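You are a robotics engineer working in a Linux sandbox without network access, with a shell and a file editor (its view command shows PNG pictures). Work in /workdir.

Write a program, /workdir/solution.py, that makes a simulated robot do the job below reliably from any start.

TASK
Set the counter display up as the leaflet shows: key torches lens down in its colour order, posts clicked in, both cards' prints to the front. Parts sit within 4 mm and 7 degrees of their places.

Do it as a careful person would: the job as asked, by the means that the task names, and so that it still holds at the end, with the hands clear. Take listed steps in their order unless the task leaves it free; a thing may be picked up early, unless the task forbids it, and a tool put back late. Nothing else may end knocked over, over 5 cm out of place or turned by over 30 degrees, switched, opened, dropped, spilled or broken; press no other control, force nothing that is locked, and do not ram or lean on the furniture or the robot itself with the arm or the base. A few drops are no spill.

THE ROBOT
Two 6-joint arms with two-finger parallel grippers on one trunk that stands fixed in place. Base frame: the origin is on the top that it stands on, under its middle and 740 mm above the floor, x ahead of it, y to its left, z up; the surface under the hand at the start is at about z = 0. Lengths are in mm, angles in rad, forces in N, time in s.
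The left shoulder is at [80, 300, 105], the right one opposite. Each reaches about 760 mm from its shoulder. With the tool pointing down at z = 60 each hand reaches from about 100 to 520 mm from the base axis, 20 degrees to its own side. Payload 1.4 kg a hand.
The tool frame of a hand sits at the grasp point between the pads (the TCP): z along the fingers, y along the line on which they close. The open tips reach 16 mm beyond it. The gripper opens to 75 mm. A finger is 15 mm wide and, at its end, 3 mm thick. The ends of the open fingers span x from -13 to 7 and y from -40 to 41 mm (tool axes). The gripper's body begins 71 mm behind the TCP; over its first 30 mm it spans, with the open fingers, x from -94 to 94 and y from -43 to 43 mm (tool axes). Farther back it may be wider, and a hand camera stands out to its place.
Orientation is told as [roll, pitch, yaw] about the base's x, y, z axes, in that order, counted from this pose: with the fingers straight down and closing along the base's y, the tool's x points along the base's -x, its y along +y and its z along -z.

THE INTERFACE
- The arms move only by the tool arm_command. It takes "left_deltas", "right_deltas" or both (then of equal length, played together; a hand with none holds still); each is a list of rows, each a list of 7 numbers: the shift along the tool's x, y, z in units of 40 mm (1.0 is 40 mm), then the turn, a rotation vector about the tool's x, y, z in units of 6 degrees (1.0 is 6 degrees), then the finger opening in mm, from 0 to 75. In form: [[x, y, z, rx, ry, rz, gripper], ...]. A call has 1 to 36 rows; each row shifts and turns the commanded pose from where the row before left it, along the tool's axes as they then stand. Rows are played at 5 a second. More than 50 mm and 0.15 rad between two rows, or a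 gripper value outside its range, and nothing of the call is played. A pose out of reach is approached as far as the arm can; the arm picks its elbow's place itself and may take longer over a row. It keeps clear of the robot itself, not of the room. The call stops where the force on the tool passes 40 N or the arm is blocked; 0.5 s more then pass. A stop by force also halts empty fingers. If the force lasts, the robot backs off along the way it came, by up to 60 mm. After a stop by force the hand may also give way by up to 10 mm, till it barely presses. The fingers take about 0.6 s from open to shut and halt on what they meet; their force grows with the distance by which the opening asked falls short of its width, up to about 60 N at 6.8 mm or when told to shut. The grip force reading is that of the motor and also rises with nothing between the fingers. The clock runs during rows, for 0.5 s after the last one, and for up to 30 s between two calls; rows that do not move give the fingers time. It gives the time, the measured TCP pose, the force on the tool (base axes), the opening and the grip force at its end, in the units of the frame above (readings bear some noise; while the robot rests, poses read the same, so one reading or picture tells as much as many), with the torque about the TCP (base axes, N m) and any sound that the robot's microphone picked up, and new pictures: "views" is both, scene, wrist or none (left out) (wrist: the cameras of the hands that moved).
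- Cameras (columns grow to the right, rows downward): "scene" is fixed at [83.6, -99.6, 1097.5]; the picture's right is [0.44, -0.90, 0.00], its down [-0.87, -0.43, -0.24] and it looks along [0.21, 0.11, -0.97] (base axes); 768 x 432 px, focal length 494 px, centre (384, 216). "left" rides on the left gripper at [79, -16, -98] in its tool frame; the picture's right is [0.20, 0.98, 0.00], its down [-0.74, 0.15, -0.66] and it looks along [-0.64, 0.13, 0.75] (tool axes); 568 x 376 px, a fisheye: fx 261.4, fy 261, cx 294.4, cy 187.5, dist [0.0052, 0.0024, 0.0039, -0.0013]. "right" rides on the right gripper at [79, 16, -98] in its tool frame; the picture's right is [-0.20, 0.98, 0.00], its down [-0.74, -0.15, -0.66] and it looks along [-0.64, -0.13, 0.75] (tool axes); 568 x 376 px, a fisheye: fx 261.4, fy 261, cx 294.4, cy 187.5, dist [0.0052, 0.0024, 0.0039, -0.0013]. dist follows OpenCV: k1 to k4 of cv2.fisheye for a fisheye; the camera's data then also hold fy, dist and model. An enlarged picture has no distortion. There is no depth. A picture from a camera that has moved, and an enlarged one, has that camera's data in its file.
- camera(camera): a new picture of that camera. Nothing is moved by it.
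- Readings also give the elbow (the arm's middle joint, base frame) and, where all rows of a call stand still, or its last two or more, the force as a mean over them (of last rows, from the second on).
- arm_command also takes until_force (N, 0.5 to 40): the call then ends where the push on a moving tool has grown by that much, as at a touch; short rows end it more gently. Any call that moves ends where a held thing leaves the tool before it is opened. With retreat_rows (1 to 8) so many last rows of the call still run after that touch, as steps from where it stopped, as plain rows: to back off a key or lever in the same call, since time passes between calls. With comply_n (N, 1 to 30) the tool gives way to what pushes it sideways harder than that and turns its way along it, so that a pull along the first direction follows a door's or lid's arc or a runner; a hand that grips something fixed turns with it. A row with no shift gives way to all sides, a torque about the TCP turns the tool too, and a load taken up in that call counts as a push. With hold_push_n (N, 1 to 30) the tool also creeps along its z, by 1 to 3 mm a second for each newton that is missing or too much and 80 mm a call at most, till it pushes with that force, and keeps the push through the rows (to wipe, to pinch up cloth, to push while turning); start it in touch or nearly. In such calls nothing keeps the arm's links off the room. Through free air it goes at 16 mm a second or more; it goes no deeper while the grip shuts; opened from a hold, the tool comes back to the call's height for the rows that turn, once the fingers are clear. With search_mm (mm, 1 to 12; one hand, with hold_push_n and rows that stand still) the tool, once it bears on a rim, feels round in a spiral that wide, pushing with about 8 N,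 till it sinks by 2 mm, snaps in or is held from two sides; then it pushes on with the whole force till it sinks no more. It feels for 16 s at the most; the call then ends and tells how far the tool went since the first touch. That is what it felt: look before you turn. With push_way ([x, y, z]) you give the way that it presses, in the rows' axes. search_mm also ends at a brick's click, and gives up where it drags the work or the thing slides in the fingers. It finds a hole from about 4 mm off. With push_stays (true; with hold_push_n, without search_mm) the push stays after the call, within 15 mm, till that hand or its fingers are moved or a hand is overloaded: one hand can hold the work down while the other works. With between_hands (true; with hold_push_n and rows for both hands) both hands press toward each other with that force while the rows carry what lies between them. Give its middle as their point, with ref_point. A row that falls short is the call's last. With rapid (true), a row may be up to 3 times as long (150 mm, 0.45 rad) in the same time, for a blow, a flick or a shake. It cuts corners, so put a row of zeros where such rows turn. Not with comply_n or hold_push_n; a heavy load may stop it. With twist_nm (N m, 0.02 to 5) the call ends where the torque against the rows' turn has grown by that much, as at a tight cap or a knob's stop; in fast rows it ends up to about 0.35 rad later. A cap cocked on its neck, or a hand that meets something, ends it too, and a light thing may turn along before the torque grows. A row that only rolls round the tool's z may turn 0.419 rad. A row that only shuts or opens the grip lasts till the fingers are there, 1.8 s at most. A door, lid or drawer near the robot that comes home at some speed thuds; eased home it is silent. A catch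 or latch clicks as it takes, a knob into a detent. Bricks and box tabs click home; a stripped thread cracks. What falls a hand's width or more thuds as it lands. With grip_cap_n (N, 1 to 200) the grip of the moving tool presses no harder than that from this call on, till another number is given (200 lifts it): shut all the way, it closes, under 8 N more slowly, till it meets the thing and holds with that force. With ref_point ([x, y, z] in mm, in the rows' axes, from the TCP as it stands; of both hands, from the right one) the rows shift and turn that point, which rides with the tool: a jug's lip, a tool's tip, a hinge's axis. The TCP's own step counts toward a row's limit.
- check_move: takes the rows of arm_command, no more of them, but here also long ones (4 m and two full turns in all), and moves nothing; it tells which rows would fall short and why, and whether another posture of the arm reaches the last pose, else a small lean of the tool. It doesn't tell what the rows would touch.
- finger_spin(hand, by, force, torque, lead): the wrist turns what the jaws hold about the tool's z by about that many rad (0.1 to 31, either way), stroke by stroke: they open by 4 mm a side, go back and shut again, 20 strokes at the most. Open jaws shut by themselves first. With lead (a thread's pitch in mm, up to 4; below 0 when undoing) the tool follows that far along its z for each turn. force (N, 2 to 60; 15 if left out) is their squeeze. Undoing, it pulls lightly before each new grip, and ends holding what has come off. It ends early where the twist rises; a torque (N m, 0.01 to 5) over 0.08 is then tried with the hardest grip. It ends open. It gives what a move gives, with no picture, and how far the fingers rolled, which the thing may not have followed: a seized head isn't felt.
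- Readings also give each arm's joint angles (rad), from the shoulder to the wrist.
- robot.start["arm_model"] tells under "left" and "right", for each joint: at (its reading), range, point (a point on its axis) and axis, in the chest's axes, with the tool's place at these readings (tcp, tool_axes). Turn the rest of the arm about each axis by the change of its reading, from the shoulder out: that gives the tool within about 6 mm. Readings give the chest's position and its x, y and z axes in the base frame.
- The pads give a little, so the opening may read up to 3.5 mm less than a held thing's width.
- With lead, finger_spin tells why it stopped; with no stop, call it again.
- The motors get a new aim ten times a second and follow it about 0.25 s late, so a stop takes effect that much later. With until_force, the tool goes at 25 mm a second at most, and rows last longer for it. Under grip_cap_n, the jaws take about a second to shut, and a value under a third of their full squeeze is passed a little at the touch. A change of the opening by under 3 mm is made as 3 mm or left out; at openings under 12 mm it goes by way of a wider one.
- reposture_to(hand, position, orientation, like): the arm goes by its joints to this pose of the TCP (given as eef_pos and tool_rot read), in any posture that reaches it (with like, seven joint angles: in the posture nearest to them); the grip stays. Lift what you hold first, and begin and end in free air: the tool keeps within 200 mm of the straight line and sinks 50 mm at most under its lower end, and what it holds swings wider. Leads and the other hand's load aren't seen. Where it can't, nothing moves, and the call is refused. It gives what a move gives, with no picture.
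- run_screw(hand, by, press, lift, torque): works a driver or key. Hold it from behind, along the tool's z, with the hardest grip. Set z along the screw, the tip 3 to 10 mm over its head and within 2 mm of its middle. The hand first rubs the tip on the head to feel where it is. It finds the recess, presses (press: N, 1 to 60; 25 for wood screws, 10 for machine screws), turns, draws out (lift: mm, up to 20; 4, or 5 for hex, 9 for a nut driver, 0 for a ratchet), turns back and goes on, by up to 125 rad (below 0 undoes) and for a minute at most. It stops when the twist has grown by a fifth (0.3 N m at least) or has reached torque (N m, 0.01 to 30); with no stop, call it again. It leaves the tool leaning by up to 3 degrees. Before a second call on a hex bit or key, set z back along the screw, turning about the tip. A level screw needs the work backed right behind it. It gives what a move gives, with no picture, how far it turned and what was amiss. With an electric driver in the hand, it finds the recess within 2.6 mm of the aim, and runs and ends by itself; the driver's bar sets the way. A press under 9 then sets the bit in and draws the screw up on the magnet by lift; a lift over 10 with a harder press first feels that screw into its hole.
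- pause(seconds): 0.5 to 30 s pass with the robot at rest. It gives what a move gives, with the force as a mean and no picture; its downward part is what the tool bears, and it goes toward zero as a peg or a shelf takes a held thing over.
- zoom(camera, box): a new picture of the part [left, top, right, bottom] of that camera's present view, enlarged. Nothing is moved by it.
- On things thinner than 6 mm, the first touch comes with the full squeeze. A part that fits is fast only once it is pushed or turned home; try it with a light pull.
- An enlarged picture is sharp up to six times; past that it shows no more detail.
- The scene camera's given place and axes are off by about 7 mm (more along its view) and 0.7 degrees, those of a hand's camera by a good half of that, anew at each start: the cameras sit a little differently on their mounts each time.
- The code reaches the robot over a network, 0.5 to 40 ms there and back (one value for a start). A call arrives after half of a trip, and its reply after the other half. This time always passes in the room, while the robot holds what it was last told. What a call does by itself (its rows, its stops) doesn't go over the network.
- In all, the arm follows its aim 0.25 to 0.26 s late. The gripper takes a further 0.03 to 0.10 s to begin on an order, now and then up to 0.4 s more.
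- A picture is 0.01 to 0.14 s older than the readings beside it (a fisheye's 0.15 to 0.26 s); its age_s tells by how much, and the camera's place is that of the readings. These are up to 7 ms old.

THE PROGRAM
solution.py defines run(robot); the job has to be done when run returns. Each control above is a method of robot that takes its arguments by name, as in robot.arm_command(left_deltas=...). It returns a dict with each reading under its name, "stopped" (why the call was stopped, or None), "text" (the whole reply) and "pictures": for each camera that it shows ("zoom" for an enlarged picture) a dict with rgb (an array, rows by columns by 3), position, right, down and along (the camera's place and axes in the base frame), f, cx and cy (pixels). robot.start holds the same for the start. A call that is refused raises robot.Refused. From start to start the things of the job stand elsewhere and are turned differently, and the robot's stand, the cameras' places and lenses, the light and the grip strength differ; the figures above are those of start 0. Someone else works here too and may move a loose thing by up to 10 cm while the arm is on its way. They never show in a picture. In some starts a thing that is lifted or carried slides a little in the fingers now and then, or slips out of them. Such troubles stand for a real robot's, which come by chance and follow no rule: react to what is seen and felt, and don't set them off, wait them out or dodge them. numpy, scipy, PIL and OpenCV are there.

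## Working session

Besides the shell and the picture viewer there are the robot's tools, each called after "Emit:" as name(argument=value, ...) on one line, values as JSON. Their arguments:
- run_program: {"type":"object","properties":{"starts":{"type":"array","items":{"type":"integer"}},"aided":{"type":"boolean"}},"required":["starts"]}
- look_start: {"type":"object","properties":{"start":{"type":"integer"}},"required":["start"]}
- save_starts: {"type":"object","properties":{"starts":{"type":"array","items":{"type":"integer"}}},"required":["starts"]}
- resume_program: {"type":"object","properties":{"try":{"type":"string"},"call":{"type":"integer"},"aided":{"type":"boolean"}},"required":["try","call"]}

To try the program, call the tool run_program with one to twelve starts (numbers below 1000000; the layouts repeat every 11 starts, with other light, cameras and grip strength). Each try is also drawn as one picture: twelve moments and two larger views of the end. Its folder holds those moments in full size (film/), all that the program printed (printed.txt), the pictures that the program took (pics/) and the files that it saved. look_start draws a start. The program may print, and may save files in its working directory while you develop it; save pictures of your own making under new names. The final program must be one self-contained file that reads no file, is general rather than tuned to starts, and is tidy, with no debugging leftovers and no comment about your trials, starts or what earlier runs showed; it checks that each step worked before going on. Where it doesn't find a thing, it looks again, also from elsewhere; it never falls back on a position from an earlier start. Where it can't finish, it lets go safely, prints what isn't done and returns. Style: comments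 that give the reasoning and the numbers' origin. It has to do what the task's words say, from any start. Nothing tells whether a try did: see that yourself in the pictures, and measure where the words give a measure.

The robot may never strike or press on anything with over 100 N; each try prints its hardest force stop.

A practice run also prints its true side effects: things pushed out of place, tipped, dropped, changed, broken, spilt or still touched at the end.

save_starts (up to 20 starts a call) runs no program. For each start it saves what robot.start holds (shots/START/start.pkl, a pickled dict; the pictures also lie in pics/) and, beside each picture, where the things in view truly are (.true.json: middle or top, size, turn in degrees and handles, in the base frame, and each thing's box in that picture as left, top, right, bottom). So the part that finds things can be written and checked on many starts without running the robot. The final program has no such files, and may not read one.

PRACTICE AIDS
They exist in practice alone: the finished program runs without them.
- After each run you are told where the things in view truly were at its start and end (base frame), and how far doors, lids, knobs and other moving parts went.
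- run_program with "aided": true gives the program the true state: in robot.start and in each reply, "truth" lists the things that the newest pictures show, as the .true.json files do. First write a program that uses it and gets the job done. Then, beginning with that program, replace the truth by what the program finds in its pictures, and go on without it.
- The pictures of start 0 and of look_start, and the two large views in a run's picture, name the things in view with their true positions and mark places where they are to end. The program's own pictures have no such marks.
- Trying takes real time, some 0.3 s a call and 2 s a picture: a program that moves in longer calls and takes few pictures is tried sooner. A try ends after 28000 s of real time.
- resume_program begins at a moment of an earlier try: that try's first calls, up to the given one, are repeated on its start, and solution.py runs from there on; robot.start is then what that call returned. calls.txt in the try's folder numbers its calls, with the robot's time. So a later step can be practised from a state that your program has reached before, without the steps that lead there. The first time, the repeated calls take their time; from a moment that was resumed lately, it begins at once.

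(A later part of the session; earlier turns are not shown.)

```bash
cd /workdir; cat src/e_fit.py src/f_find.py
```

```text
# ----------------------------------------------------------------------------
# Fitting shapes to the edges in pictures
# ----------------------------------------------------------------------------
NAMES = list(COLOURS)
LOG_COLOURS = np.log(np.array(list(COLOURS.values())) + 12.0)
# The share of a thing's edges that has to be met in a picture; where it truly is, most of them are.
GOOD_MATCH = 0.55


class Fixture:
    """A shape that is fast on a frame, or in the room."""

    def __init__(self, shape, local, parent=None):
        self.shape, self.local, self.parent = shape, local, parent

    @property
    def pose(self):
        return self.local if self.parent is None else self.parent.pose @ self.local

    def twists(self):
        return self.parent.twists()


class Eye:
    """A pinhole camera: its frame (z along the view), its focal length and centre in pixels."""

    def __init__(self, camera, f, centre):
        self.camera, self.f, self.centre = camera, f, centre

    def pixels(self, points):
        c = apply(inv(self.camera.pose), points)
        return c[..., :2] / np.maximum(c[..., 2:], 1.0) * self.f + self.centre

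    def rays(self, pixels):
        xy = (np.asarray(pixels, float) - self.centre) / self.f
        return np.concatenate([xy, np.ones_like(xy[..., :1])], -1) @ self.camera.pose[:3, :3].T

    def on_level(self, pixels, z):
        eye, rays = self.camera.pose[:3, 3], self.rays(pixels)
        return eye + rays * (z - eye[2]) / np.minimum(rays[..., 2:], -1e-6)

    def cast(self, pixels, things):
        """What the model shows at these pixels: depth, thing (-1 for the table), normal and colour."""
        C, rays = self.camera.pose, self.rays(pixels)
        depth = np.minimum(-C[2, 3] / np.minimum(rays[:, 2], -1e-6), 1e4) + 3
        owner, colour, normal = np.full(len(rays), -1), np.zeros(len(rays), int), np.tile(Z, (len(rays), 1))
        for i, thing in enumerate(things):
            T, shape = thing.pose, thing.shape
            seen = apply(inv(C) @ T, shape.corners)
            # A camera does not see its own housing.
            if seen[:, 2].max() < 1 or norm(seen, axis=1).min() < 30:
                continue
            uv = seen[:, :2] / np.maximum(seen[:, 2:], 0.01) * self.f + self.centre
            near = np.flatnonzero(((pixels >= uv.min(0)) & (pixels <= uv.max(0))).all(1))
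            if not len(near):
                continue
            low, high = np.minimum.reduceat(uv, shape.first), np.maximum.reduceat(uv, shape.first)
            u, v = pixels[near].T
            within = (u >= low[:, :1]) & (u <= high[:, :1]) & (v >= low[:, 1:]) & (v <= high[:, 1:])
            eye, local = apply(inv(T), C[:3, 3]), rays[near] @ T[:3, :3]
            for p in np.flatnonzero(within.any(1)):
                piece, k = shape.pieces[p], np.flatnonzero(within[p])
                slope = local[k] @ piece.planes[:, :3].T + 1e-12
                t = -(piece.planes[:, :3] @ eye + piece.planes[:, 3]) / slope
                enters = np.where(slope < 0, t, -np.inf)
                first, k = enters.max(1), near[k]
                hit = (first < np.where(slope > 0, t, np.inf).min(1)) & (first > 0) & (first < depth[k])
                k = k[hit]
                depth[k], owner[k], colour[k] = first[hit], i, NAMES.index(piece.colour)
                normal[k] = piece.planes[enters[hit].argmax(1), :3] @ T[:3, :3].T
        return depth, owner, normal, colour


class View(Eye):
    """An enlarged picture, which has no distortion, and all that may show in it."""

    def __init__(self, picture, camera, scene, tint=0.0):
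        # The centre is told from the picture's corner, pixels are counted from their middle.
        super().__init__(camera, picture["f"], np.array([picture["cx"], picture["cy"]]) - 0.5)
        self.rgb, self.scene, self.tint = picture["rgb"], scene, tint
        self.size = np.array(self.rgb.shape[1::-1])
        # In logarithms an edge on the dark base counts as much as one on a white step.
        self.log = np.log(cv2.GaussianBlur(self.rgb.astype(np.float32), (0, 0), 0.7) + 12)

    def holds(self, pixels, margin=0):
        return ((pixels >= margin) & (pixels <= self.size - 1 - margin)).all(-1)

    def sample(self, pixels):
        p = pixels.astype(np.float32)
        return cv2.remap(self.log, p[..., 0], p[..., 1], cv2.INTER_LINEAR, borderMode=cv2.BORDER_REPLICATE)


class Marks:
    """Points on the edges of a thing that a view should show, with the contrast expected across each."""

    def __init__(self, view, thing, outline=False, count=300):
        self.view, self.thing = view, thing
        shape, T = thing.shape, thing.pose
        facing = shape.faces[..., :3] @ apply(inv(T), view.camera.pose[:3, 3]) + shape.faces[..., 3] > 0
        sharp = (shape.faces[:, 0, :3] * shape.faces[:, 1, :3]).sum(1) < np.cos(24 * DEG)
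        edges = shape.edges[(facing[:, 0] != facing[:, 1]) | (facing[:, 0] & sharp)]
        ends = view.pixels(apply(T, shape.corners))[edges]
        length = np.minimum(norm(ends[:, 1] - ends[:, 0], axis=1), 2000)
        along = np.cumsum(length)
        at = np.arange(1.0, length.sum(), max(2.0, length.sum() / (20 * count)))
        k = np.searchsorted(along, at)
        edges, t = edges[k], ((along[k] - at) / length[k])[:, None]
        across = unit(ends[k, 1] - ends[k, 0])[:, ::-1] * [1, -1]
        points = shape.corners[edges[:, 0]] * t + shape.corners[edges[:, 1]] * (1 - t)
        depth = apply(inv(view.camera.pose) @ T, points)[:, 2]
        uv = view.pixels(apply(T, points))
        k = np.flatnonzero(view.holds(uv, 4) & (depth > 20))
        k = k[::max(1, len(k) // (3 * count))]
        # An edge shows where the two rays beside it meet different surfaces and nothing lies before it.
        scene = [thing] + [other for other in view.scene if other is not thing]
        beside = np.vstack([uv[k] - 0.4 * across[k], uv[k] + 0.4 * across[k]])
        (d0, d1), (o0, o1), (n0, n1), (c0, c1) = (np.split(a, 2) for a in view.cast(beside, scene))
        shows = (np.minimum(d0, d1) > depth[k] * (1 - 3 / view.f) - 0.4) & ((o0 == 0) | (o1 == 0))
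        crease = ((n0 * n1).sum(1) < np.cos(24 * DEG)) & (not (outline or shape.smooth))
        keep = np.flatnonzero(shows & ((c0 != c1) | crease))
        keep = keep[::max(1, round(len(keep) / count))]
        # Light comes from above: an upright face is about two thirds as bright as a level one.
        contrast, k = (LOG_COLOURS[c1] - LOG_COLOURS[c0] + 0.4 * (n1[:, 2:] - n0[:, 2:]))[keep], k[keep]
        # Shadows upset the brightness, so it is left aside where the hue changes enough.
        brightness = contrast.mean(1, keepdims=True)
        hue = contrast - brightness
        self.contrast = hue + brightness / (1 + (norm(hue, axis=1, keepdims=True) / 0.35) ** 4)
        self.hued = norm(hue, axis=1, keepdims=True) > 0.3
        self.points, self.across, self.scale = points[k], across[k], depth[k] / view.f
        self.target, self.weight = uv[k], np.zeros(len(k))

    def __len__(self):
        return len(self.points)

    def search(self, reach):
        """Finds the picture's edge for each point, within reach (mm) across the model's edge."""
        view = self.view
        uv = view.pixels(apply(self.thing.pose, self.points))
        reach = np.clip(reach / self.scale, 2.0, 90)[:, None]
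        steps = np.arange(-np.ceil(reach.max()) - 2, np.ceil(reach.max()) + 2.1, 0.5)
        line = uv[:, None] + steps[:, None] * self.across[:, None]
        side = self.across[:, None, ::-1] * [1, -1]
        profile = sum(view.sample(line + s * side) for s in (-1.5, 0, 1.5)) / 3
        rise, steps = profile[:, 4:] - profile[:, :-4], steps[2:-2]
        expected = norm(self.contrast, axis=1, keepdims=True)
        strength = np.where((expected > 0.45) | self.hued, (rise * unit(self.contrast)[:, None]).sum(2), norm(rise, axis=2))
        # Contrast beyond what is expected earns nothing, so a foreign edge nearby does not win by it.
        score = np.minimum(strength, 0.5 * np.maximum(expected, 0.4)) * np.exp(-(steps / reach) ** 2)
        peak = (strength >= np.roll(strength, 1, 1)) & (strength > np.roll(strength, -1, 1))
        score *= peak & (np.abs(steps) <= reach) & view.holds(line[:, 2:-2], 1)
        best, i = np.clip(score.argmax(1), 1, len(steps) - 2), np.arange(len(uv))
        a, b, c = strength[i, best - 1], strength[i, best], strength[i, best + 1]
        offset = steps[best] + np.clip(0.25 * (c - a) / np.maximum(2 * b - a - c, 1e-6), -0.3, 0.3)
        self.target = uv + offset[:, None] * self.across
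        self.weight = (score[i, best] > 0) * np.clip((b - 0.04 - 0.08 * expected[:, 0]) / 0.08, 0, 1)

    def projection(self):
        """The points' pixels, and how those move with a twist of the thing (points x 2 x 6)."""
        C, points = self.view.camera.pose, apply(self.thing.pose, self.points)
        c = apply(inv(C), points)
        xy = c[:, :2] / c[:, 2:]
        g = (C[:3, :2].T - xy[:, :, None] * C[:3, 2]) * self.view.f / c[:, 2:, None]
        return xy * self.view.f + self.view.centre, np.concatenate([g, np.cross(points[:, None], g)], 2)

    def misses(self):
        uv, J = self.projection()
        return ((uv - self.target) * self.across).sum(1), (J * self.across[:, :, None]).sum(1)

    def equations(self, width):
        """The normal equations for the twist; points more than width (mm) off their edge count little."""
        miss, J = self.misses()
        w = self.weight / (1 + (miss / (0.4 + width / self.scale)) ** 2) ** 2
        # A point is good to half a pixel and 0.25 mm, but neighbours err alike: all count as 25 at the most.
        w *= min(1, 25 / len(self)) / (0.25 + (0.25 / self.scale) ** 2)
        return J.T @ (J * w[:, None]), J.T @ (w * miss)

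    def agreement(self):
        """For each point: does it lie on an edge of the picture?"""
        return (self.weight > 0.3) & (np.abs(self.misses()[0]) < 0.8 + 0.4 / self.scale)


class Fit:
    """The belief's errors that bring some things onto a view's edges. The belief takes them only on accept."""

    def __init__(self, view, things, covariance):
        self.view, self.things, self.P = view, things, covariance
        self.belief = view.camera.belief
        self.start = self.x = self.belief.x.copy()
        self.marks, self.match, self.surprise = [], 0.0, 0.0

    def mark(self, outline, count):
        self.marks = [m for m in (Marks(self.view, thing, outline, count) for thing in self.things) if len(m) > 5]
        if self.marks:
            self.A = np.vstack([m.thing.twists() - self.view.camera.twists() for m in self.marks])
        return bool(self.marks)

    def update(self, P):
        """The Kalman step from the start, under the covariance P: new errors, new covariance's loss, gain."""
        PA = P @ self.A.T
        S = self.A @ PA
        K = inv(np.eye(len(S)) + self.H @ S)
        return self.start + PA @ (K @ self.pull), (PA, K), self.pull @ S @ K @ self.pull

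    def refine(self, x, reaches, count=300):
        """Wide searches use only edges between colours, which cannot be mistaken for a rib beside them."""
        self.belief.x, self.match = x.copy(), 0.0
        for reach in reaches:
            if not self.mark(reach > 1.6, count):
                break
            for widths in ((0.6, 0.3), (0.3, 0.2)):
                for m in self.marks:
                    m.search(reach)
                for width in widths:
                    H, g = zip(*[m.equations(width * reach) for m in self.marks])
                    self.H = block_diag(*H)
                    self.pull = self.H @ self.A @ (self.belief.x - self.start) - np.concatenate(g)
                    self.belief.x, (_, K), _ = self.update(self.P)
        else:
            hits = np.concatenate([m.agreement() for m in self.marks])
            self.match = hits.sum() / (len(hits) + 6)
            self.surprise = (K @ self.pull) @ self.A @ (self.belief.x - self.start)
        self.x, self.belief.x = self.belief.x, self.start.copy()
        return self.match - 0.004 * self.surprise

    def seek(self, tries=4):
        """Tries a grid over what the covariance allows, and refines the best few of its points."""
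        if not self.mark(True, 120):
            return self
        uv, J = zip(*[m.projection() for m in self.marks])
        uv, scale = np.vstack(uv), np.concatenate([m.scale for m in self.marks])
        root = np.linalg.cholesky(self.P + np.diag(1e-6 * np.diag(self.P) + 1e-14))
        J = np.concatenate([j @ a for j, a in zip(J, np.split(self.A @ root, len(J)))])
        # Only a few mixtures of the errors move the picture much; the grid runs along those.
        _, size, modes = np.linalg.svd((J * scale[:, None, None]).reshape(-1, len(root)), full_matrices=False)
        size, modes = np.maximum(size[:6] / np.sqrt(len(uv)), 1e-6), modes[:6]
        pitch = max(1.5, 1.5 * np.median(scale))
        while np.prod(2 * np.floor(2.6 * size / pitch) + 1) > 20000:
            pitch *= 1.1
        grid = np.array(list(itertools.product(*[np.arange(-(2.6 * s // pitch), 2.6 * s // pitch + 1) * pitch / s for s in size])))
        grid, J = grid[norm(grid, axis=1) < 3], J @ modes.T
        less = max(1.0, 0.4 * pitch / np.median(scale))
        small = cv2.resize(self.view.log, None, fx=1 / less, fy=1 / less, interpolation=cv2.INTER_AREA)
        slope = np.concatenate(np.gradient(cv2.GaussianBlur(small, (0, 0), 1.5), axis=(1, 0)), 2) * 1.5 * np.sqrt(2 * np.pi)
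        slope = np.pad(slope, ((1, 1), (1, 1), (0, 0)))
        contrast, across = (np.vstack([getattr(m, key) for m in self.marks]) for key in ("contrast", "across"))
        want = contrast / np.maximum(0.6 * (contrast ** 2).sum(1, keepdims=True), 0.05)
        want = (across[:, :, None] * want[:, None]).reshape(-1, 6).astype(np.float32)
        score = -0.004 * (grid ** 2).sum(1)
        for part in np.array_split(np.arange(len(grid)), 1 + len(grid) // 1000):
            at = ((uv + np.tensordot(grid[part], J, (1, 2)) + 0.5) / less + 1).astype(int)
            seen = slope[at[..., 1].clip(0, len(slope) - 1), at[..., 0].clip(0, slope.shape[1] - 1)]
            score[part] += np.einsum("gpc,pc->gp", seen, want).clip(-0.3, 1).mean(1)
        reaches = [r for r in (2 * pitch, pitch) if r > 2.5] + [2.5, 1.5, 0.8]
        best = (self.refine(self.start, reaches, 150), self.x)
        for _ in range(tries):
            if best[0] > 0.85 or not np.isfinite(score.max()):
                break
            step = grid[score.argmax()]
            score[norm((grid - step) * size, axis=1) < 2.1 * pitch] = -np.inf
            worth = self.refine(self.start + root @ (step @ modes), reaches, 150)
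            if worth > best[0]:
                best = (worth, self.x)
        self.refine(best[1], (1.2, 0.7))
        return self

    def accept(self):
        """Keeps the result. Things are taken to have stayed put unless the picture speaks against it."""
        belief = self.belief
        stayed = self.update(self.P)[2] - self.update(belief.P)[2] < 16
        P = belief.P if stayed else self.P
        belief.x, (PA, K), _ = self.update(P)
        P = P - PA @ K @ self.H @ PA.T
        belief.P = (P + P.T) / 2
        return stayed
# ----------------------------------------------------------------------------
# Finding things by their colours
# ----------------------------------------------------------------------------
def likeness():
    """How well a colour that is seen (column) bears out the one expected (row); the last is "hidden"."""
    table = np.pad(2 * np.eye(len(NAMES), dtype=np.float32) - 1, (0, 1))
    for a, b, worth in (("white", "grey", 0.9), ("navy", "black", 0.5), ("navy", "blue", 0.3), ("grey", "black", -0.3)):
        table[NAMES.index(a), NAMES.index(b)] = table[NAMES.index(b), NAMES.index(a)] = worth
    # "print" stands for a busy drawing, which may show any colour but the table's.
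    table[NAMES.index("print"), 1:-1] = 0.6
    table[NAMES.index("print"), [NAMES.index("navy"), NAMES.index("black")]] = 0
    return table


LIKENESS, HIDDEN = likeness(), len(NAMES)
TABLE_TOP = np.array([(-50, -1000), (690, 1000)])


def pixel_grid(low, high, step):
    return np.stack(np.meshgrid(*[np.arange(a, b + 0.01, step) for a, b in zip(low, high)]), -1)


def tint_of(view):
    """The camera's colour cast, from the bare table: the bluer half of what is not dark where it should lie."""
    pixels = pixel_grid((2, 2), view.size - 3, 6).reshape(-1, 2)
    x, y, _ = view.on_level(pixels, 0).T
    bare = (view.cast(pixels, view.scene)[1] < 0) & (x > 0) & (x < 520) & (y > -450) & (y < 800)
    if bare.sum() < 400:
        return None
    seen = view.sample(pixels[None, bare])[0]
    seen = seen[seen.mean(1) > np.percentile(seen.mean(1), 85) - 0.6]
    seen = seen[np.argsort(seen @ (-2, 1, 1))][len(seen) // 2:]
    return np.median(seen, 0) - LOG_COLOURS[0]


def colours_at(view, pixels):
    """The nearest of the known colours; light and shade change the brightness, so that counts little."""
    off = (view.sample(pixels) - view.tint)[..., None, :] - LOG_COLOURS[:NAMES.index("print")]
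    brightness = off.mean(-1, keepdims=True)
    return (((off - brightness) ** 2).sum(-1) + 0.1 * brightness[..., 0] ** 2).argmin(-1)


def new_colours(view, pixels, without):
    """The colours on a grid of pixels, but for those that show the robot or other known things."""
    others = [body for body in view.scene if body not in without]
    owner = view.cast(pixels.reshape(-1, 2), others)[1].reshape(pixels.shape[:2])
    hidden = ndimage.binary_dilation(owner >= 0) | ~view.holds(pixels)
    return np.where(hidden, HIDDEN, colours_at(view, pixels))


def blobs(view, kind, colours, pixels):
    """Spots on the table where a patch of the kind's colours has about its size."""
    mask = ndimage.binary_opening(np.isin(colours, [NAMES.index(name) for name in kind.signs]), np.ones((2, 2)))
    labels, count = ndimage.label(ndimage.binary_closing(mask, iterations=2))
    sizes = np.sort(np.ptp(kind.sketch.box, axis=0))
    height = apply(kind.rests[0], kind.sketch.centre)[2]
    spots = []
    for k in range(1, count + 1):
        members = pixels[labels == k]
        spot = view.on_level(members.mean(0), height)
        depth = apply(inv(view.camera.pose), spot)[2]
        area = len(members) * ((pixels[0, 1, 0] - pixels[0, 0, 0]) * depth / view.f) ** 2
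        if 0.12 < area / (sizes[1] * sizes[2]) < 3.5 and (spot[:2] > TABLE_TOP[0]).all() and (spot[:2] < TABLE_TOP[1]).all():
            spots.append((area, spot))
    return [spot for _, spot in sorted(spots, key=lambda s: -s[0])]


def resting_poses(view, group, spot, turns=30):
    """Lays the group's rough shape over the colours round a spot, in every rest and turn: (score, pose), best first."""
    kind, to_first = group[0].kind, inv(group[0].pose)
    parts = [(thing.kind.sketch, to_first @ thing.pose) for thing in group]
    radius = norm(np.vstack([apply(T, shape.box) for shape, T in parts]) - kind.sketch.centre, axis=1).max()
    middle, signs = view.pixels(spot), [NAMES.index(name) for name in kind.signs]
    step = radius * view.f / apply(inv(view.camera.pose), spot)[2] / 18
    seen = new_colours(view, pixel_grid(middle - 31 * step, middle + 31 * step, step), group)
    window = pixel_grid(middle - 21 * step, middle + 21 * step, step)
    found = [(-1.0, shift(*spot))]
    for k, rest in enumerate(kind.rests):
        centre = apply(rest, kind.sketch.centre)
        at = view.on_level(middle, centre[2])
        for yaw in np.arange(*(kind.yaws if k or len(kind.twins) == 1 else (0, 180)), 360 / turns) * DEG:
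            pose = on_table(*at[:2], yaw) @ shift(*-centre[:2]) @ rest
            shown = view.cast(window.reshape(-1, 2), [Fixture(shape, pose @ T) for shape, T in parts])[3].reshape(window.shape[:2])
            if np.isin(shown, signs).sum() < 10:
                continue
            # The thing's colours earn where they show, and its own colour costs just outside its outline.
            layers = [(LIKENESS[c][seen], shown == c) for c in np.unique(shown) if c]
            layers.append((-0.7 * np.isin(seen, signs), ndimage.binary_dilation(shown > 0, iterations=2) & (shown == 0)))
            score = sum(cv2.matchTemplate(np.float32(worth), np.float32(where), cv2.TM_CCORR) for worth, where in layers)
            _, best, _, place = cv2.minMaxLoc(score / ((shown > 0).sum() + 5))
            by = view.on_level(middle + (np.array(place) - 10) * step, centre[2]) - at
            found.append((best - kind.oddness[k], moved(pose, by)))
    return sorted(found, key=lambda f: -f[0])


def colour_match(view, group):
    """How well the colours agree where the group should show, from -1 to 1; less if most of it is hidden."""
    sketches = [Fixture(thing.kind.sketch, thing.pose) for thing in group]
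    uv = view.pixels(np.vstack([apply(sketch.pose, sketch.shape.box) for sketch in sketches]))
    step = np.ptp(uv, axis=0).max() / 50
    pixels = pixel_grid(uv.min(0) - 4 * step, uv.max(0) + 4 * step, step)
    shown = view.cast(pixels.reshape(-1, 2), sketches)[3].reshape(pixels.shape[:2])
    seen = new_colours(view, pixels, group)
    spilt = np.isin(seen, [NAMES.index(name) for name in group[0].kind.signs]) & ndimage.binary_dilation(shown > 0, iterations=3)
    spilt &= ~ndimage.binary_dilation(shown > 0)
    inside = (shown > 0) & (seen != HIDDEN)
    return (LIKENESS[shown, seen][inside].sum() - 0.7 * spilt.sum()) / max(inside.sum(), 0.7 * (shown > 0).sum(), 1)


def recognise(view, group, spot):
    """Settles in a close view whether the group lies near the spot. If so, the belief takes it."""
    thing, belief, trials = group[0], group[0].belief, []
    poses = resting_poses(view, group, spot)
    for score, pose in poses:
        alike = [apart(pose @ twin, other)[1] < 28 * DEG for *_, other in trials for twin in thing.kind.twins]
        if score < max(0.25, poses[0][0] - 0.2) or any(alike) or len(trials) == 4:
            continue
        # The edges are sought close to where the colours are, but that tells nothing yet of the camera's place.
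        thing.put(pose, spread(100, 0.02, 0.02, 30), NUDGED)
        near = np.zeros_like(belief.P)
        near[thing.part, thing.part] = thing.covariance(spread(3, 5, 1.5, 5))
        fit = Fit(view, group, belief.P.copy())
        worth = fit.refine(Fit(view, group, near).seek(2).x, (1.5, 0.8))
        belief.x = fit.x.copy()
        colours = colour_match(view, group)
        belief.x = fit.start.copy()
        trials.append((worth + 0.3 * colours + 0.5 * score, min(worth, colours) > 0.4 and worth + colours > 1.3, fit.x, pose))
    _, thing.found, x, pose = max(trials, key=lambda trial: trial[0], default=(0, False, None, None))
    if thing.found:
        thing.put(pose, spread(100, 0.02, 0.02, 30), NUDGED)
        fit = Fit(view, group, belief.P)
        fit.refine(x, (0.8,))
        fit.accept()
    return thing.found


def colour_order(view, leaflet):
    """The torches' colours in the leaflet's panel, back row first and from the left; None if it can't be read."""
    ring = np.array([level(a) for a in range(0, 360, 20)])[:, (0, 2, 1)] @ LEAFLET_LEAN[:3, :3].T
    points = LEAFLET_DISCS[:, None] + np.vstack([2.5 * ring, 4.5 * ring])
    seen = colours_at(view, view.pixels(apply(leaflet.pose, points)))
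    shares = np.array([(seen == NAMES.index(name)).mean(1) for name in TORCH_COLOURS])
    order = [TORCH_COLOURS[k] for k in shares.argmax(0)]
    return order if shares.max(0).min() > 0.25 and sorted(order) == sorted(2 * TORCH_COLOURS) else None
```

```bash
cd /workdir; cat src/g_hand.py src/h_cell.py src/k_job.py
```

```text
# ----------------------------------------------------------------------------
# Moving a hand
# ----------------------------------------------------------------------------
def pose_in(reply, side):
    T = shift(*reply[side + "_eef_pos"])
    T[:3, :3] = Rotation.from_euler("xyz", reply[side + "_tool_rot"]).as_matrix()
    return T @ POINTING_DOWN


def camera_in(picture):
    T = shift(*picture["position"])
    T[:3, :3] = Rotation.from_matrix(np.array([picture["right"], picture["down"], picture["along"]]).T).as_matrix()
    return T


def straight(A, B, pace, swing=0.12):
    """Poses from A to B, at most pace mm and swing rad apart."""
    distance, angle = apart(A, B)
    n = int(np.ceil(max(distance / pace, angle / swing, 1)))
    return [between(A, B, (k + 1) / n) for k in range(n)]


class Hand(Arm):
    """An arm with its controls. It keeps the commanded pose, since rows count from there."""

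    # A joint comes to rest this far behind its command (rad); measured on stairs of small steps.
    FRICTION = np.array([0.002, 0.0035, 0.002, 0.004, 0.0045, 0.0045])
    # Points whose travel stands for that of the whole hand.
    OUTLIERS = np.array([(0, 0, 0), (90, 0, -100), (-90, 0, -100), (-44, 0, -200)], float)

    def __init__(self, cell, side, start):
        foot = np.add(start["chest position"], start["arm_model"][side]["point"][0])
        super().__init__(cell.belief, side, shift(*foot[:2].round()))
        self.cell, self.aim, self.ordered = cell, pose_in(start, side), 75.0
        self.droop, self.held_width = np.zeros(6), 0.0
        # Drawn back and raised, the left arm also turned away from the work.
        self.rest = np.array([0.5 if side == "left" else 0.0, -0.65, 1.8, 1.25, 0, 0])
        self.take(start)

    def take(self, reply):
        self.read(pose_in(reply, self.side))
        self.opening = reply[self.side + "_gripper_width"]

    def bodies(self):
        """What the cameras see of the arm; the fingers come first."""
        fingers = [Fixture(shape, shift(y=side * self.opening / 2), self) for side, shape in zip((1, -1), FINGER_SHAPES)]
        return fingers + [Fixture(shape, np.eye(4), self) for shape in (WRIST_SHAPE, CAMERA_SHAPES[self.side])] + [
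            Fixture(shape, self.frames()[k]) for k, shape in LINK_SHAPES.items()]

    def load(self):
        return () if self.held is None else apply(self.held.local, self.held.kind.points)

    def command(self, poses, opening=None, **options):
        """Plays poses, given as the motors read them. Returns the last reply."""
        self.ordered = self.ordered if opening is None else float(np.clip(opening, 0, 75))
        for first in range(0, len(poses), 36):
            part = poses[first:first + 36]
            steps = [to_vector(inv(a) @ b) for a, b in zip([self.aim] + part, part)]
            rows = [[*map(float, d[:3] / 40), *map(float, d[3:] / (6 * DEG)), self.ordered] for d in steps]
            reply = self.cell.call("arm_command", **{self.side + "_deltas": rows}, **options)
            short = "out of reach" in reply["text"]
            # After a stop, a row that fell short or a call that feels its way, the command is where the tool is.
            gave = reply["stopped"] or short or "hold_push_n" in options
            self.aim = self.reading(self.q) if gave else part[-1]
            if self.held is not None and self.ordered == 0 and self.opening < max(self.held_width - 6, 0.8):
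                raise Dropped(f"the {self.held.name} has left the {self.side} hand")
            if short or (reply["stopped"] and "until_force" not in options):
                raise Trouble(f"the {self.side} arm stopped short: {reply['stopped'] or 'out of reach'}")
        return reply

    def jaws(self, opening, squeeze=200):
        """Opens to that width, or shuts with that force."""
        self.command([self.aim] * 2, opening, grip_cap_n=squeeze)

    def aim_at(self, pose):
        """The command under which the tool comes to rest at this true pose, and the posture there."""
        q = self.posture(pose)
        if leeway(q) < -0.02:
            raise NoWay(f"the {self.side} arm cannot reach a pose")
        lead = self.droop + self.FRICTION * np.tanh((q - self.q) / 0.004)
        return self.reading(np.clip(q + lead, LOWEST, HIGHEST)), q

    def glide(self, pose, pace=20.0, free=True, **options):
        """Goes straight to a true pose. In free air, what it misses by goes into the next aim."""
        aim, q = self.aim_at(pose)
        reply = self.command(straight(self.aim, aim, pace), **options)
        if free:
            self.droop = np.clip(self.droop + 0.6 * (q - self.q), -0.06, 0.06)
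        return reply

    def settle(self, pose, near, point=(0, 0, 0), axis=Z, tries=5):
        """Goes to a pose till a point of the tool is that near to its place, and twice as near across an axis."""
        for _ in range(tries):
            miss = apply(self.pose, point) - apply(pose, point)
            along = miss @ axis
            if norm(miss - along * axis) < near and abs(along) < 2 * near and apart(self.pose, pose)[1] < 0.015 * near:
                return
            self.glide(pose)

    def strides(self, a, b):
        """How far the hand goes (mm) between postures."""
        points = [apply(joint_frames(q)[6], self.OUTLIERS) for q in (a, b)]
        return norm(points[0] - points[1], axis=-1).max(-1)

    def route(self, goal, obstacles, opening, margin=18.0):
        """Postures from here to the goal that keep the margin: the shortest way over a net of trial postures."""
        ends, load = np.array([self.q, goal]), self.load()
        at_ends = self.clearance(ends, obstacles, opening, load=load)

        def spare(q):
            # Close to an end the way needs little more room than the end itself has.
            needed = np.min([0.8 * min(gap, 1.25 * gap) - 1 + 0.2 * self.strides(q, end) for gap, end in zip(at_ends, ends)], 0)
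            return np.minimum(self.clearance(q, obstacles, opening, load=load) - np.minimum(needed, margin),
                              leeway(q) - min(leeway(ends).min() - 0.01, 0.03))

        def leg(a, b):
            return np.linspace(a, b, 3 + int(np.abs(b - a) @ (500, 500, 400, 250, 200, 100) / 20))

        if spare(leg(*ends)).min() > 0:
            return ends
        random, tools = self.cell.random, self.frames_at(ends)[6]
        raised = [moved(T, way * d) for T in tools for way in (Z, -T[:3, 2]) for d in (15, 35, 60, 100, 150)]
        raised = self.posture(np.array(raised))
        for count in (40, 100, 250):
            along = np.clip(random.uniform(-0.3, 1.3, (6 * count, 1)), 0, 1)
            nodes = ends[0] + along * (goal - ends[0]) + random.normal(size=(6 * count, 6)) * random.uniform(0.05, 0.6, (6 * count, 1))
            nodes = np.vstack([raised, nodes])
            nodes = nodes[leeway(nodes) > 0.02]
            nodes = np.vstack([ends, nodes[spare(nodes) > 0][:count]])
            lengths = norm((nodes[:, None] - nodes) * (1, 1, 1, 0.7, 0.7, 0.4), axis=2) + 0.05
            clear = set()
            for _ in range(4 * count):
                total, before = dijkstra(lengths, indices=0, return_predecessors=True)
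                if not np.isfinite(total[1]):
                    break
                way = [1]
                while way[0]:
                    way.insert(0, before[way[0]])
                for a, b in zip(way, way[1:]):
                    if (a, b) not in clear and spare(leg(nodes[a], nodes[b])).min() <= 0:
                        lengths[a, b] = lengths[b, a] = np.inf
                        break
                    clear.add((a, b))
                else:
                    return nodes[way]
        raise NoWay(f"no free way for the {self.side} arm")

    def travel(self, goal, opening=None):
        """Goes to a posture round all that is known, more slowly where there is little room."""
        widest, other = max(opening or 0, self.opening), self.cell.other(self)
        direct = np.linspace(self.q, goal, 20)
        if other.held is None and self.clearance(direct, Obstacles(other.blocks(), -np.inf), widest, load=self.load()).min() < 22:
            if np.abs(other.q - other.rest).max() > 0.1 and goal is not self.rest:
                other.park()
        obstacles = self.cell.obstacles(self, transit=True)
        way, poses = self.route(goal, obstacles, widest), []
        for a, b in zip(way, way[1:]):
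            q = np.linspace(a, b, 60)
            tools = self.reading(q)
            pace = np.clip(self.clearance(q[1:], obstacles, widest, load=self.load()) + 10, 15, 45)
            swing = Rotation.from_matrix(np.swapaxes(tools[1:, :3, :3], 1, 2) @ tools[:-1, :3, :3]).magnitude()
            rows = np.maximum.reduce([self.strides(q[1:], q[:-1]) / pace, swing / 0.13, np.full(59, np.abs(b - a).max() / 59 / 0.16)])
            rows = np.r_[0, np.cumsum(rows)] + 1e-9 * np.arange(60)
            # Half a row at each end of a leg eases the start and keeps the late arm from cutting the corner.
            at = np.linspace(0, rows[-1], 2 * int(np.ceil(rows[-1])) + 1)
            t = np.interp(np.r_[at[1::2], rows[-1]], rows, np.linspace(0, 1, 60))
            poses += list(self.reading(a + t[:, None] * (b - a)))
        self.command(straight(self.aim, poses[0], 20) + poses[1:], opening)
        self.droop = np.clip(goal - self.q - self.FRICTION * np.tanh((goal - way[-2]) / 0.004), -0.06, 0.06) * 0.7

    def park(self):
        self.travel(self.rest)

    def rise(self):
        """From the start straight up over the posts' height; the wrist gets that high only when it leans."""
        self.glide(shift(*self.pose[:2, 3], 210) @ turn(z=self.q[0]) @ turn(y=-20 * DEG) @ POINTING_DOWN)

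    def way_out(self, tool, opening, obstacles):
        """The freest straight way (a vector) on which the open fingers come to a grasp or leave it."""
        ways = [way * length for length in (50, 28) for way in (tool[:3, :3] @ FINGER_BACK, Z, -tool[:3, 2], unit(Z - tool[:3, 2]))]
        worths = []
        for way in ways:
            q = self.posture(moved(tool, np.outer(np.linspace(0.15, 1, 7), way)))
            spare = leeway(q).min()
            gaps = self.clearance(q, obstacles, opening, True) if spare > 0.01 else np.full(7, -100)
            worths.append(min(gaps.min(), 3) * 2 + min(gaps[-1], 25) / 5 + min(spare, 0.1) * 30 + norm(way) / 25)
        if max(worths) < -50:
            raise NoWay(f"the {self.side} arm has no way in or out")
        return ways[np.argmax(worths)]
# ----------------------------------------------------------------------------
# The work place: what stands where, and looking at it
# ----------------------------------------------------------------------------
class Cell:
    def __init__(self, robot):
        self.robot, self.belief, self.random = robot, Belief(), np.random.default_rng(0)
        self.hands = {side: Hand(self, side, robot.start) for side in ("left", "right")}
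        self.left, self.right = self.hands.values()
        self.lenses = robot.start["pictures"]
        self.scene_camera = Frame(self.belief, camera_in(self.lenses["scene"]), spread(7, 12, 0.7, 0.7))
        for side, hand in self.hands.items():
            hand.camera = Frame(self.belief, inv(hand.aim) @ camera_in(self.lenses[side]), spread(4, 4, 0.5, 0.5), hand)
        self.things, self.lost, self.tints = [], {}, {}
        # The room's side wall can be as near as 180 mm to the right arm, but the hand starts clear of it.
        self.side_wall, self.far_left = min(-440, self.right.pose[1, 3] - 120), None

    def add(self, kind):
        self.things.append(Thing(self.belief, kind))
        return self.things[-1]

    def call(self, control, **arguments):
        reply = getattr(self.robot, control)(**arguments)
        for hand in self.hands.values():
            hand.take(reply)
        return reply

    def other(self, hand):
        return self.left if hand is self.right else self.right

    def group(self, thing):
        """The thing, and all that stands on it."""
        return [thing] + [other for other in self.things if other is not thing and other.found and other.rides_on(thing)]

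    def lose(self, thing):
        """Till the thing is found again, the hands keep over all places within 100 mm of where it was."""
        points = np.vstack([apply(member.pose, member.shape.box) for member in self.group(thing)])
        reach, top = norm(points[:, :2] - thing.centre[:2], axis=1).max() + 100, np.ptp(points[:, 2])
        self.lost[thing] = (shift(*thing.centre[:2], top / 2), np.array([reach, reach, top / 2, reach]))
        thing.found = False

    def fixed_blocks(self):
        """The pole between the arms with its foot and head, the arms' feet, and the walls (the back one 680 mm off or more)."""
        blocks = [block((-60, 38), (-40, 40), (0, 1000), 40), block((-66, 66), (-66, 66), (0, 50), 66),
                  block((-300, 60), (-110, 110), (430, 1000)), block((680, 900), (-1500, 1500), (0, 1500)),
                  block((-500, 900), (self.side_wall - 200, self.side_wall), (0, 1500))]
        for hand in self.hands.values():
            blocks += placed(hand.local, [block((-38, 38), (-102, 102), (0, 8)), block((-40, 40), (-40, 40), (0, 70), 40)])
        if self.far_left is None:
            # Till they are found, the rack's posts and the leaflet may stand anywhere in these two zones.
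            return blocks + [block((300, 700), (-900, 1200), (0, 165)), block((500, 700), (-900, 1200), (0, 290))]
        # Beyond the job's things lies other work: low parts, and a leaflet of its own behind them.
        return blocks + [block((100, 700), (self.far_left, 1500), (0, 60)), block((460, 700), (self.far_left, 1500), (0, 290))]

    def thing_blocks(self, without=()):
        return [b for thing in self.things if thing.known and not any(thing.rides_on(w) for w in without)
                for b in thing.blocks()] + [zone for thing, zone in self.lost.items() if not thing.found]

    def obstacles(self, hand, transit=False):
        """All that a hand may meet. On its way it keeps over the height of a lying part, which may have moved."""
        return Obstacles(self.fixed_blocks() + self.thing_blocks([hand]) + self.other(hand).blocks(), 35 if transit else 0)

    def bodies(self):
        return [thing for thing in self.things if thing.known] + self.left.bodies() + self.right.bodies()

    def view(self, hand, points):
        """An enlarged picture of these points from a hand's camera, or with None from the scene camera."""
        camera, name = (hand.camera, hand.side) if hand else (self.scene_camera, "scene")
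        lens, c = self.lenses[name], apply(inv(camera.pose), points)
        size = np.array(lens["rgb"].shape[1::-1])
        off_axis = np.arctan2(norm(c[:, :2], axis=1), c[:, 2])
        # The fisheye's radius is its angle to within 1 %. Beyond 50 degrees a flat picture is stretched too much.
        radius = np.minimum(off_axis, 50 * DEG) if hand else np.tan(np.minimum(off_axis, 60 * DEG))
        uv = unit(c[:, :2]) * radius[:, None] * lens["f"] + [lens["cx"], lens["cy"]]
        low, high = uv.min(0).clip(0, size), uv.max(0).clip(0, size)
        half = np.maximum((high - low) / 2 + 6, 32)
        middle = (low + high) / 2
        corners = np.r_[(middle - half).clip(0, size - 40), (middle + half).clip(40, size)]
        picture = self.robot.zoom(camera=name, box=[int(v) for v in corners])["pictures"]["zoom"]
        if hand:
            # The picture tells where the camera was read, and so where the arm had crept to by then.
            hand.read(camera_in(picture) @ inv(camera.home))
        return View(picture, camera, self.bodies(), self.tints.get(name, 0.0))

    def close_view(self, hand, things, margin=12):
        points = np.vstack([apply(thing.pose, thing.shape.box) for thing in things])
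        return self.view(hand, (points[:, None] + margin * np.vstack([np.eye(3), -np.eye(3)])).reshape(-1, 3))

    def wide_view(self, hand, points=None):
        """A view of much of the table, from which the camera's colour cast is learnt."""
        view = self.view(hand, apply(hand.camera.pose, box((-1, 1), (-1, 1), [0.8])) if points is None else points)
        tint = tint_of(view)
        if tint is not None:
            view.tint = self.tints[hand.side if hand else "scene"] = tint
        return view

    def calibrate(self, hand):
        """Finds how the camera truly sits on the hand, from the hand's own fingers."""
        reading = pose_in(self.call("pause", seconds=0.5), hand.side)
        picture = self.robot.zoom(camera=hand.side, box=[150, 100, 430, 376])["pictures"]["zoom"]
        hand.camera.home = inv(reading) @ camera_in(picture)
        view = View(picture, hand.camera, hand.bodies())
        fit = Fit(view, view.scene[:2], self.belief.P).seek()
        if fit.match > GOOD_MATCH:
            fit.accept()
        return fit.match > GOOD_MATCH

    def follow(self, view, things, slack=1.0):
        """Corrects the belief about a thing, and others that stand on it, by a view. Tells whether they are there."""
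        P, first = self.belief.P.copy(), things[0]
        P[first.part, first.part] += slack ** 2 * first.slack
        fit = Fit(view, things, P).seek()
        if fit.match < GOOD_MATCH or fit.surprise > 40:
            return False
        fit.accept()
        return True

    def viewpoints(self, hand, points, weights, distances, toward=None):
        """Free postures that show many of the points, the best first, each with its worth and what it shows."""
        n, random = 4000, self.random
        along = unit(random.normal(size=(n, 3)) * (1.0 if toward is None else 0.35) + (-0.8 * Z if toward is None else toward))
        eyes = points[random.choice(len(points), n, p=weights / weights.sum())] - along * random.uniform(*distances, (n, 1))
        cameras = from_axes(unit(np.cross(along, random.normal(size=(n, 3)))), along, eyes)
        # The fingers fill the picture's lower part, so the camera aims 10 degrees beyond the points.
        cameras = cameras @ turn(x=-10 * DEG)
        q = hand.posture(cameras @ inv(hand.camera.local))
        keep = leeway(q) > 0.08
        q, cameras, along = q[keep], cameras[keep], along[keep]
        seen = apply(inv(cameras), points)
        inside = (np.abs(seen[..., :2]).max(2) < 0.6 * seen[..., 2]) & (norm(seen, axis=2) < 1.5 * distances[1])
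        liking = 1 - 0.08 * norm(q - hand.q, axis=1) - (0 if toward is None else 0.8 * (1 - along @ toward))
        best = np.argsort(-(inside @ weights) * liking)[:150]
        if len(best):
            best = best[hand.clearance(q[best], self.obstacles(hand, True), hand.opening, load=hand.load()) > 25][:25]
        scene = [thing for thing in self.things if thing.known and not thing.rides_on(hand)] + self.other(hand).bodies()
        result = []
        for k in best:
            tool = cameras[k] @ inv(hand.camera.local)
            eye = Eye(Fixture(None, cameras[k]), 300, 0)
            own = [Fixture(body.shape, tool @ body.local) for body in hand.bodies()[:3]]
            shows = inside[k] & (eye.cast(eye.pixels(points), scene + own)[0] > seen[k, :, 2] - 30)
            result.append((shows @ weights * liking[k], q[k], shows))
        return sorted(result, key=lambda r: -r[0])

    def move_to_see(self, hands, points, weights, distances, toward=None):
        """Takes one of the hands to where its camera shows the points. Returns it and which points show."""
        options = [(*option, hand) for hand in hands for option in self.viewpoints(hand, points, weights, distances, toward)[:3]]
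        for worth, q, shows, hand in sorted(options, key=lambda option: -option[0]):
            if worth > 0:
                try:
                    hand.travel(q)
                    return hand, shows
                except NoWay:
                    continue
        raise NoWay("no free place to look from")

    def in_sight(self, hand, thing):
        """The share of the thing that a hand's camera should have before it, unhidden."""
        eye, points = Eye(hand.camera, 300, 0), apply(thing.pose, thing.kind.points)
        seen = apply(inv(hand.camera.pose), points)
        depth = eye.cast(eye.pixels(points), [body for body in self.bodies() if body not in self.group(thing)])[0]
        return np.mean((np.abs(seen[:, :2]).max(1) < 0.8 * seen[:, 2]) & (depth > seen[:, 2] - 15))

    def discover(self, hand, view, things):
        """Seeks in a wide view those of the things that are not known, and looks closer at the likeliest spots."""
        pixels = pixel_grid((0, 0), view.size - 1, 2)
        colours = new_colours(view, pixels, ())
        missing = {thing.kind: thing for thing in things if not thing.known}
        spots = [(*resting_poses(view, self.group(thing), spot, 18)[0], kind)
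                 for kind, thing in missing.items() for spot in blobs(view, kind, colours, pixels)[:8]]
        # The leaflet comes first, since its drawings resemble the parts; else the best match gets a spot.
        for score, pose, kind in sorted(spots, key=lambda spot: -spot[0] - (spot[2] is LEAFLET)):
            thing = next((thing for thing in things if thing.kind is kind and not thing.known), None)
            spot = apply(pose, kind.sketch.centre)
            known = [other for other in self.things if other.known]
            if thing is None or score < 0.25 or view.cast(view.pixels([spot]), known)[1][0] >= 0:
                continue
            group = self.group(thing)
            there = [Fixture(member.kind.sketch, pose @ inv(thing.pose) @ member.pose) for member in group]
            recognise(self.close_view(hand, there, 25), group, spot)

    def take_bearings(self, hand, most):
        """Calibrates an arm on the largest few known things that its camera has in sight."""
        loose = [thing for thing in self.things if thing.known and thing.parent is None and self.in_sight(hand, thing) > 0.5]
        for thing in sorted(loose, key=lambda thing: -norm(thing.shape.box[-1]) / norm(thing.centre - hand.camera.pose[:3, 3]))[:most]:
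            group = self.group(thing)
            self.follow(self.close_view(hand, group, 30), group)

    def search(self, things):
        """Finds things: by the scene camera, then from ever new places with the free hands' cameras."""
        points = box(np.arange(20, 640, 40), np.arange(self.side_wall + 40, self.far_left or 720, 40), [10])
        weights = np.full(len(points), 0.02 if self.far_left else 1.0)
        for thing in things:
            if thing in self.lost:
                weights += np.exp(-(norm(points - self.lost[thing][0][:3, 3], axis=1) / 110) ** 2)
        for attempt in range(14):
            missing = [thing for thing in things if not thing.known]
            if not missing:
                return
            if attempt % 6 == 0:
                for y in (-400, 50, 500):
                    self.discover(None, self.wide_view(None, box((0, 620), (y - 300, y + 300), (0, 100))), missing)
                continue
            hand, shows = self.move_to_see([hand for hand in self.hands.values() if hand.held is None], points, weights, (260, 400))
            weights[shows] *= 0.15
            self.take_bearings(hand, 2)
            self.discover(hand, self.wide_view(hand), missing)
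        if not all(thing.known for thing in things):
            raise Trouble("not found: " + ", ".join(thing.name for thing in things if not thing.known))
# ----------------------------------------------------------------------------
# The job
# ----------------------------------------------------------------------------
class Job(Cell):
    def __init__(self, robot):
        super().__init__(robot)
        self.leaflet, self.rack, self.base = self.add(LEAFLET), self.add(RACK), self.add(BASE)
        self.tall_step, self.low_step = self.add(TALL_STEP), self.add(LOW_STEP)
        self.torches = [self.add(kind) for kind in 2 * list(TORCHES.values())]
        self.caps = [self.add(CAP), self.add(CAP)]
        self.posts, self.header, self.price = [self.add(POST), self.add(POST)], self.add(HEADER), self.add(PRICE)
        for thing, x, y in ((self.posts[0], -100, 0), (self.posts[1], 100, 0), (self.header, 0, 52), (self.price, 0, 0)):
            thing.put(shift(x, y, RACK_TOP), spread(0.3, 0.05, 0.3, 0.2), spread(0.7, 0.3, 1.5, 0.5), self.rack)
        self.order = None

    def survey(self):
        for hand in self.hands.values():
            hand.rise()
            self.calibrate(hand)
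            hand.park()
        loose = [thing for thing in self.things if thing.parent is None]
        self.search(loose)
        # The job's things stand clear of the side wall, the rack by 310 mm or more, and clear of other work.
        self.side_wall = min(self.side_wall, self.rack.centre[1] - 310, min(thing.centre[1] for thing in loose) - 180)
        self.far_left = max(self.leaflet.centre[1] + 420, max(thing.centre[1] for thing in loose) + 130)
        # An arm's errors come apart only in views from several postures.
        for hand in 2 * [self.left, self.right]:
            points = np.array([thing.centre for thing in loose])
            self.move_to_see([hand], points, self.random.uniform(0.2, 1, len(loose)), (220, 380))
            self.take_bearings(hand, 3)

    def read_leaflet(self):
        points = apply(self.leaflet.pose, LEAFLET_DISCS)
        readings, hand = [], None
        for _ in range(6):
            view = self.close_view(hand, [Fixture(LEAFLET.sketch, self.leaflet.pose)])
            if self.follow(view, [self.leaflet]):
                order = colour_order(view, self.leaflet)
                if order and order in readings:
                    self.order = order
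                    return
                readings.append(order)
            hand, _ = self.move_to_see(self.hands.values(), points, np.ones(8), (200, 450), self.leaflet.pose[:3, :3] @ (0, 0.7, -0.7))
            self.wide_view(hand)
        raise Trouble("the leaflet's colours could not be read twice alike")
```

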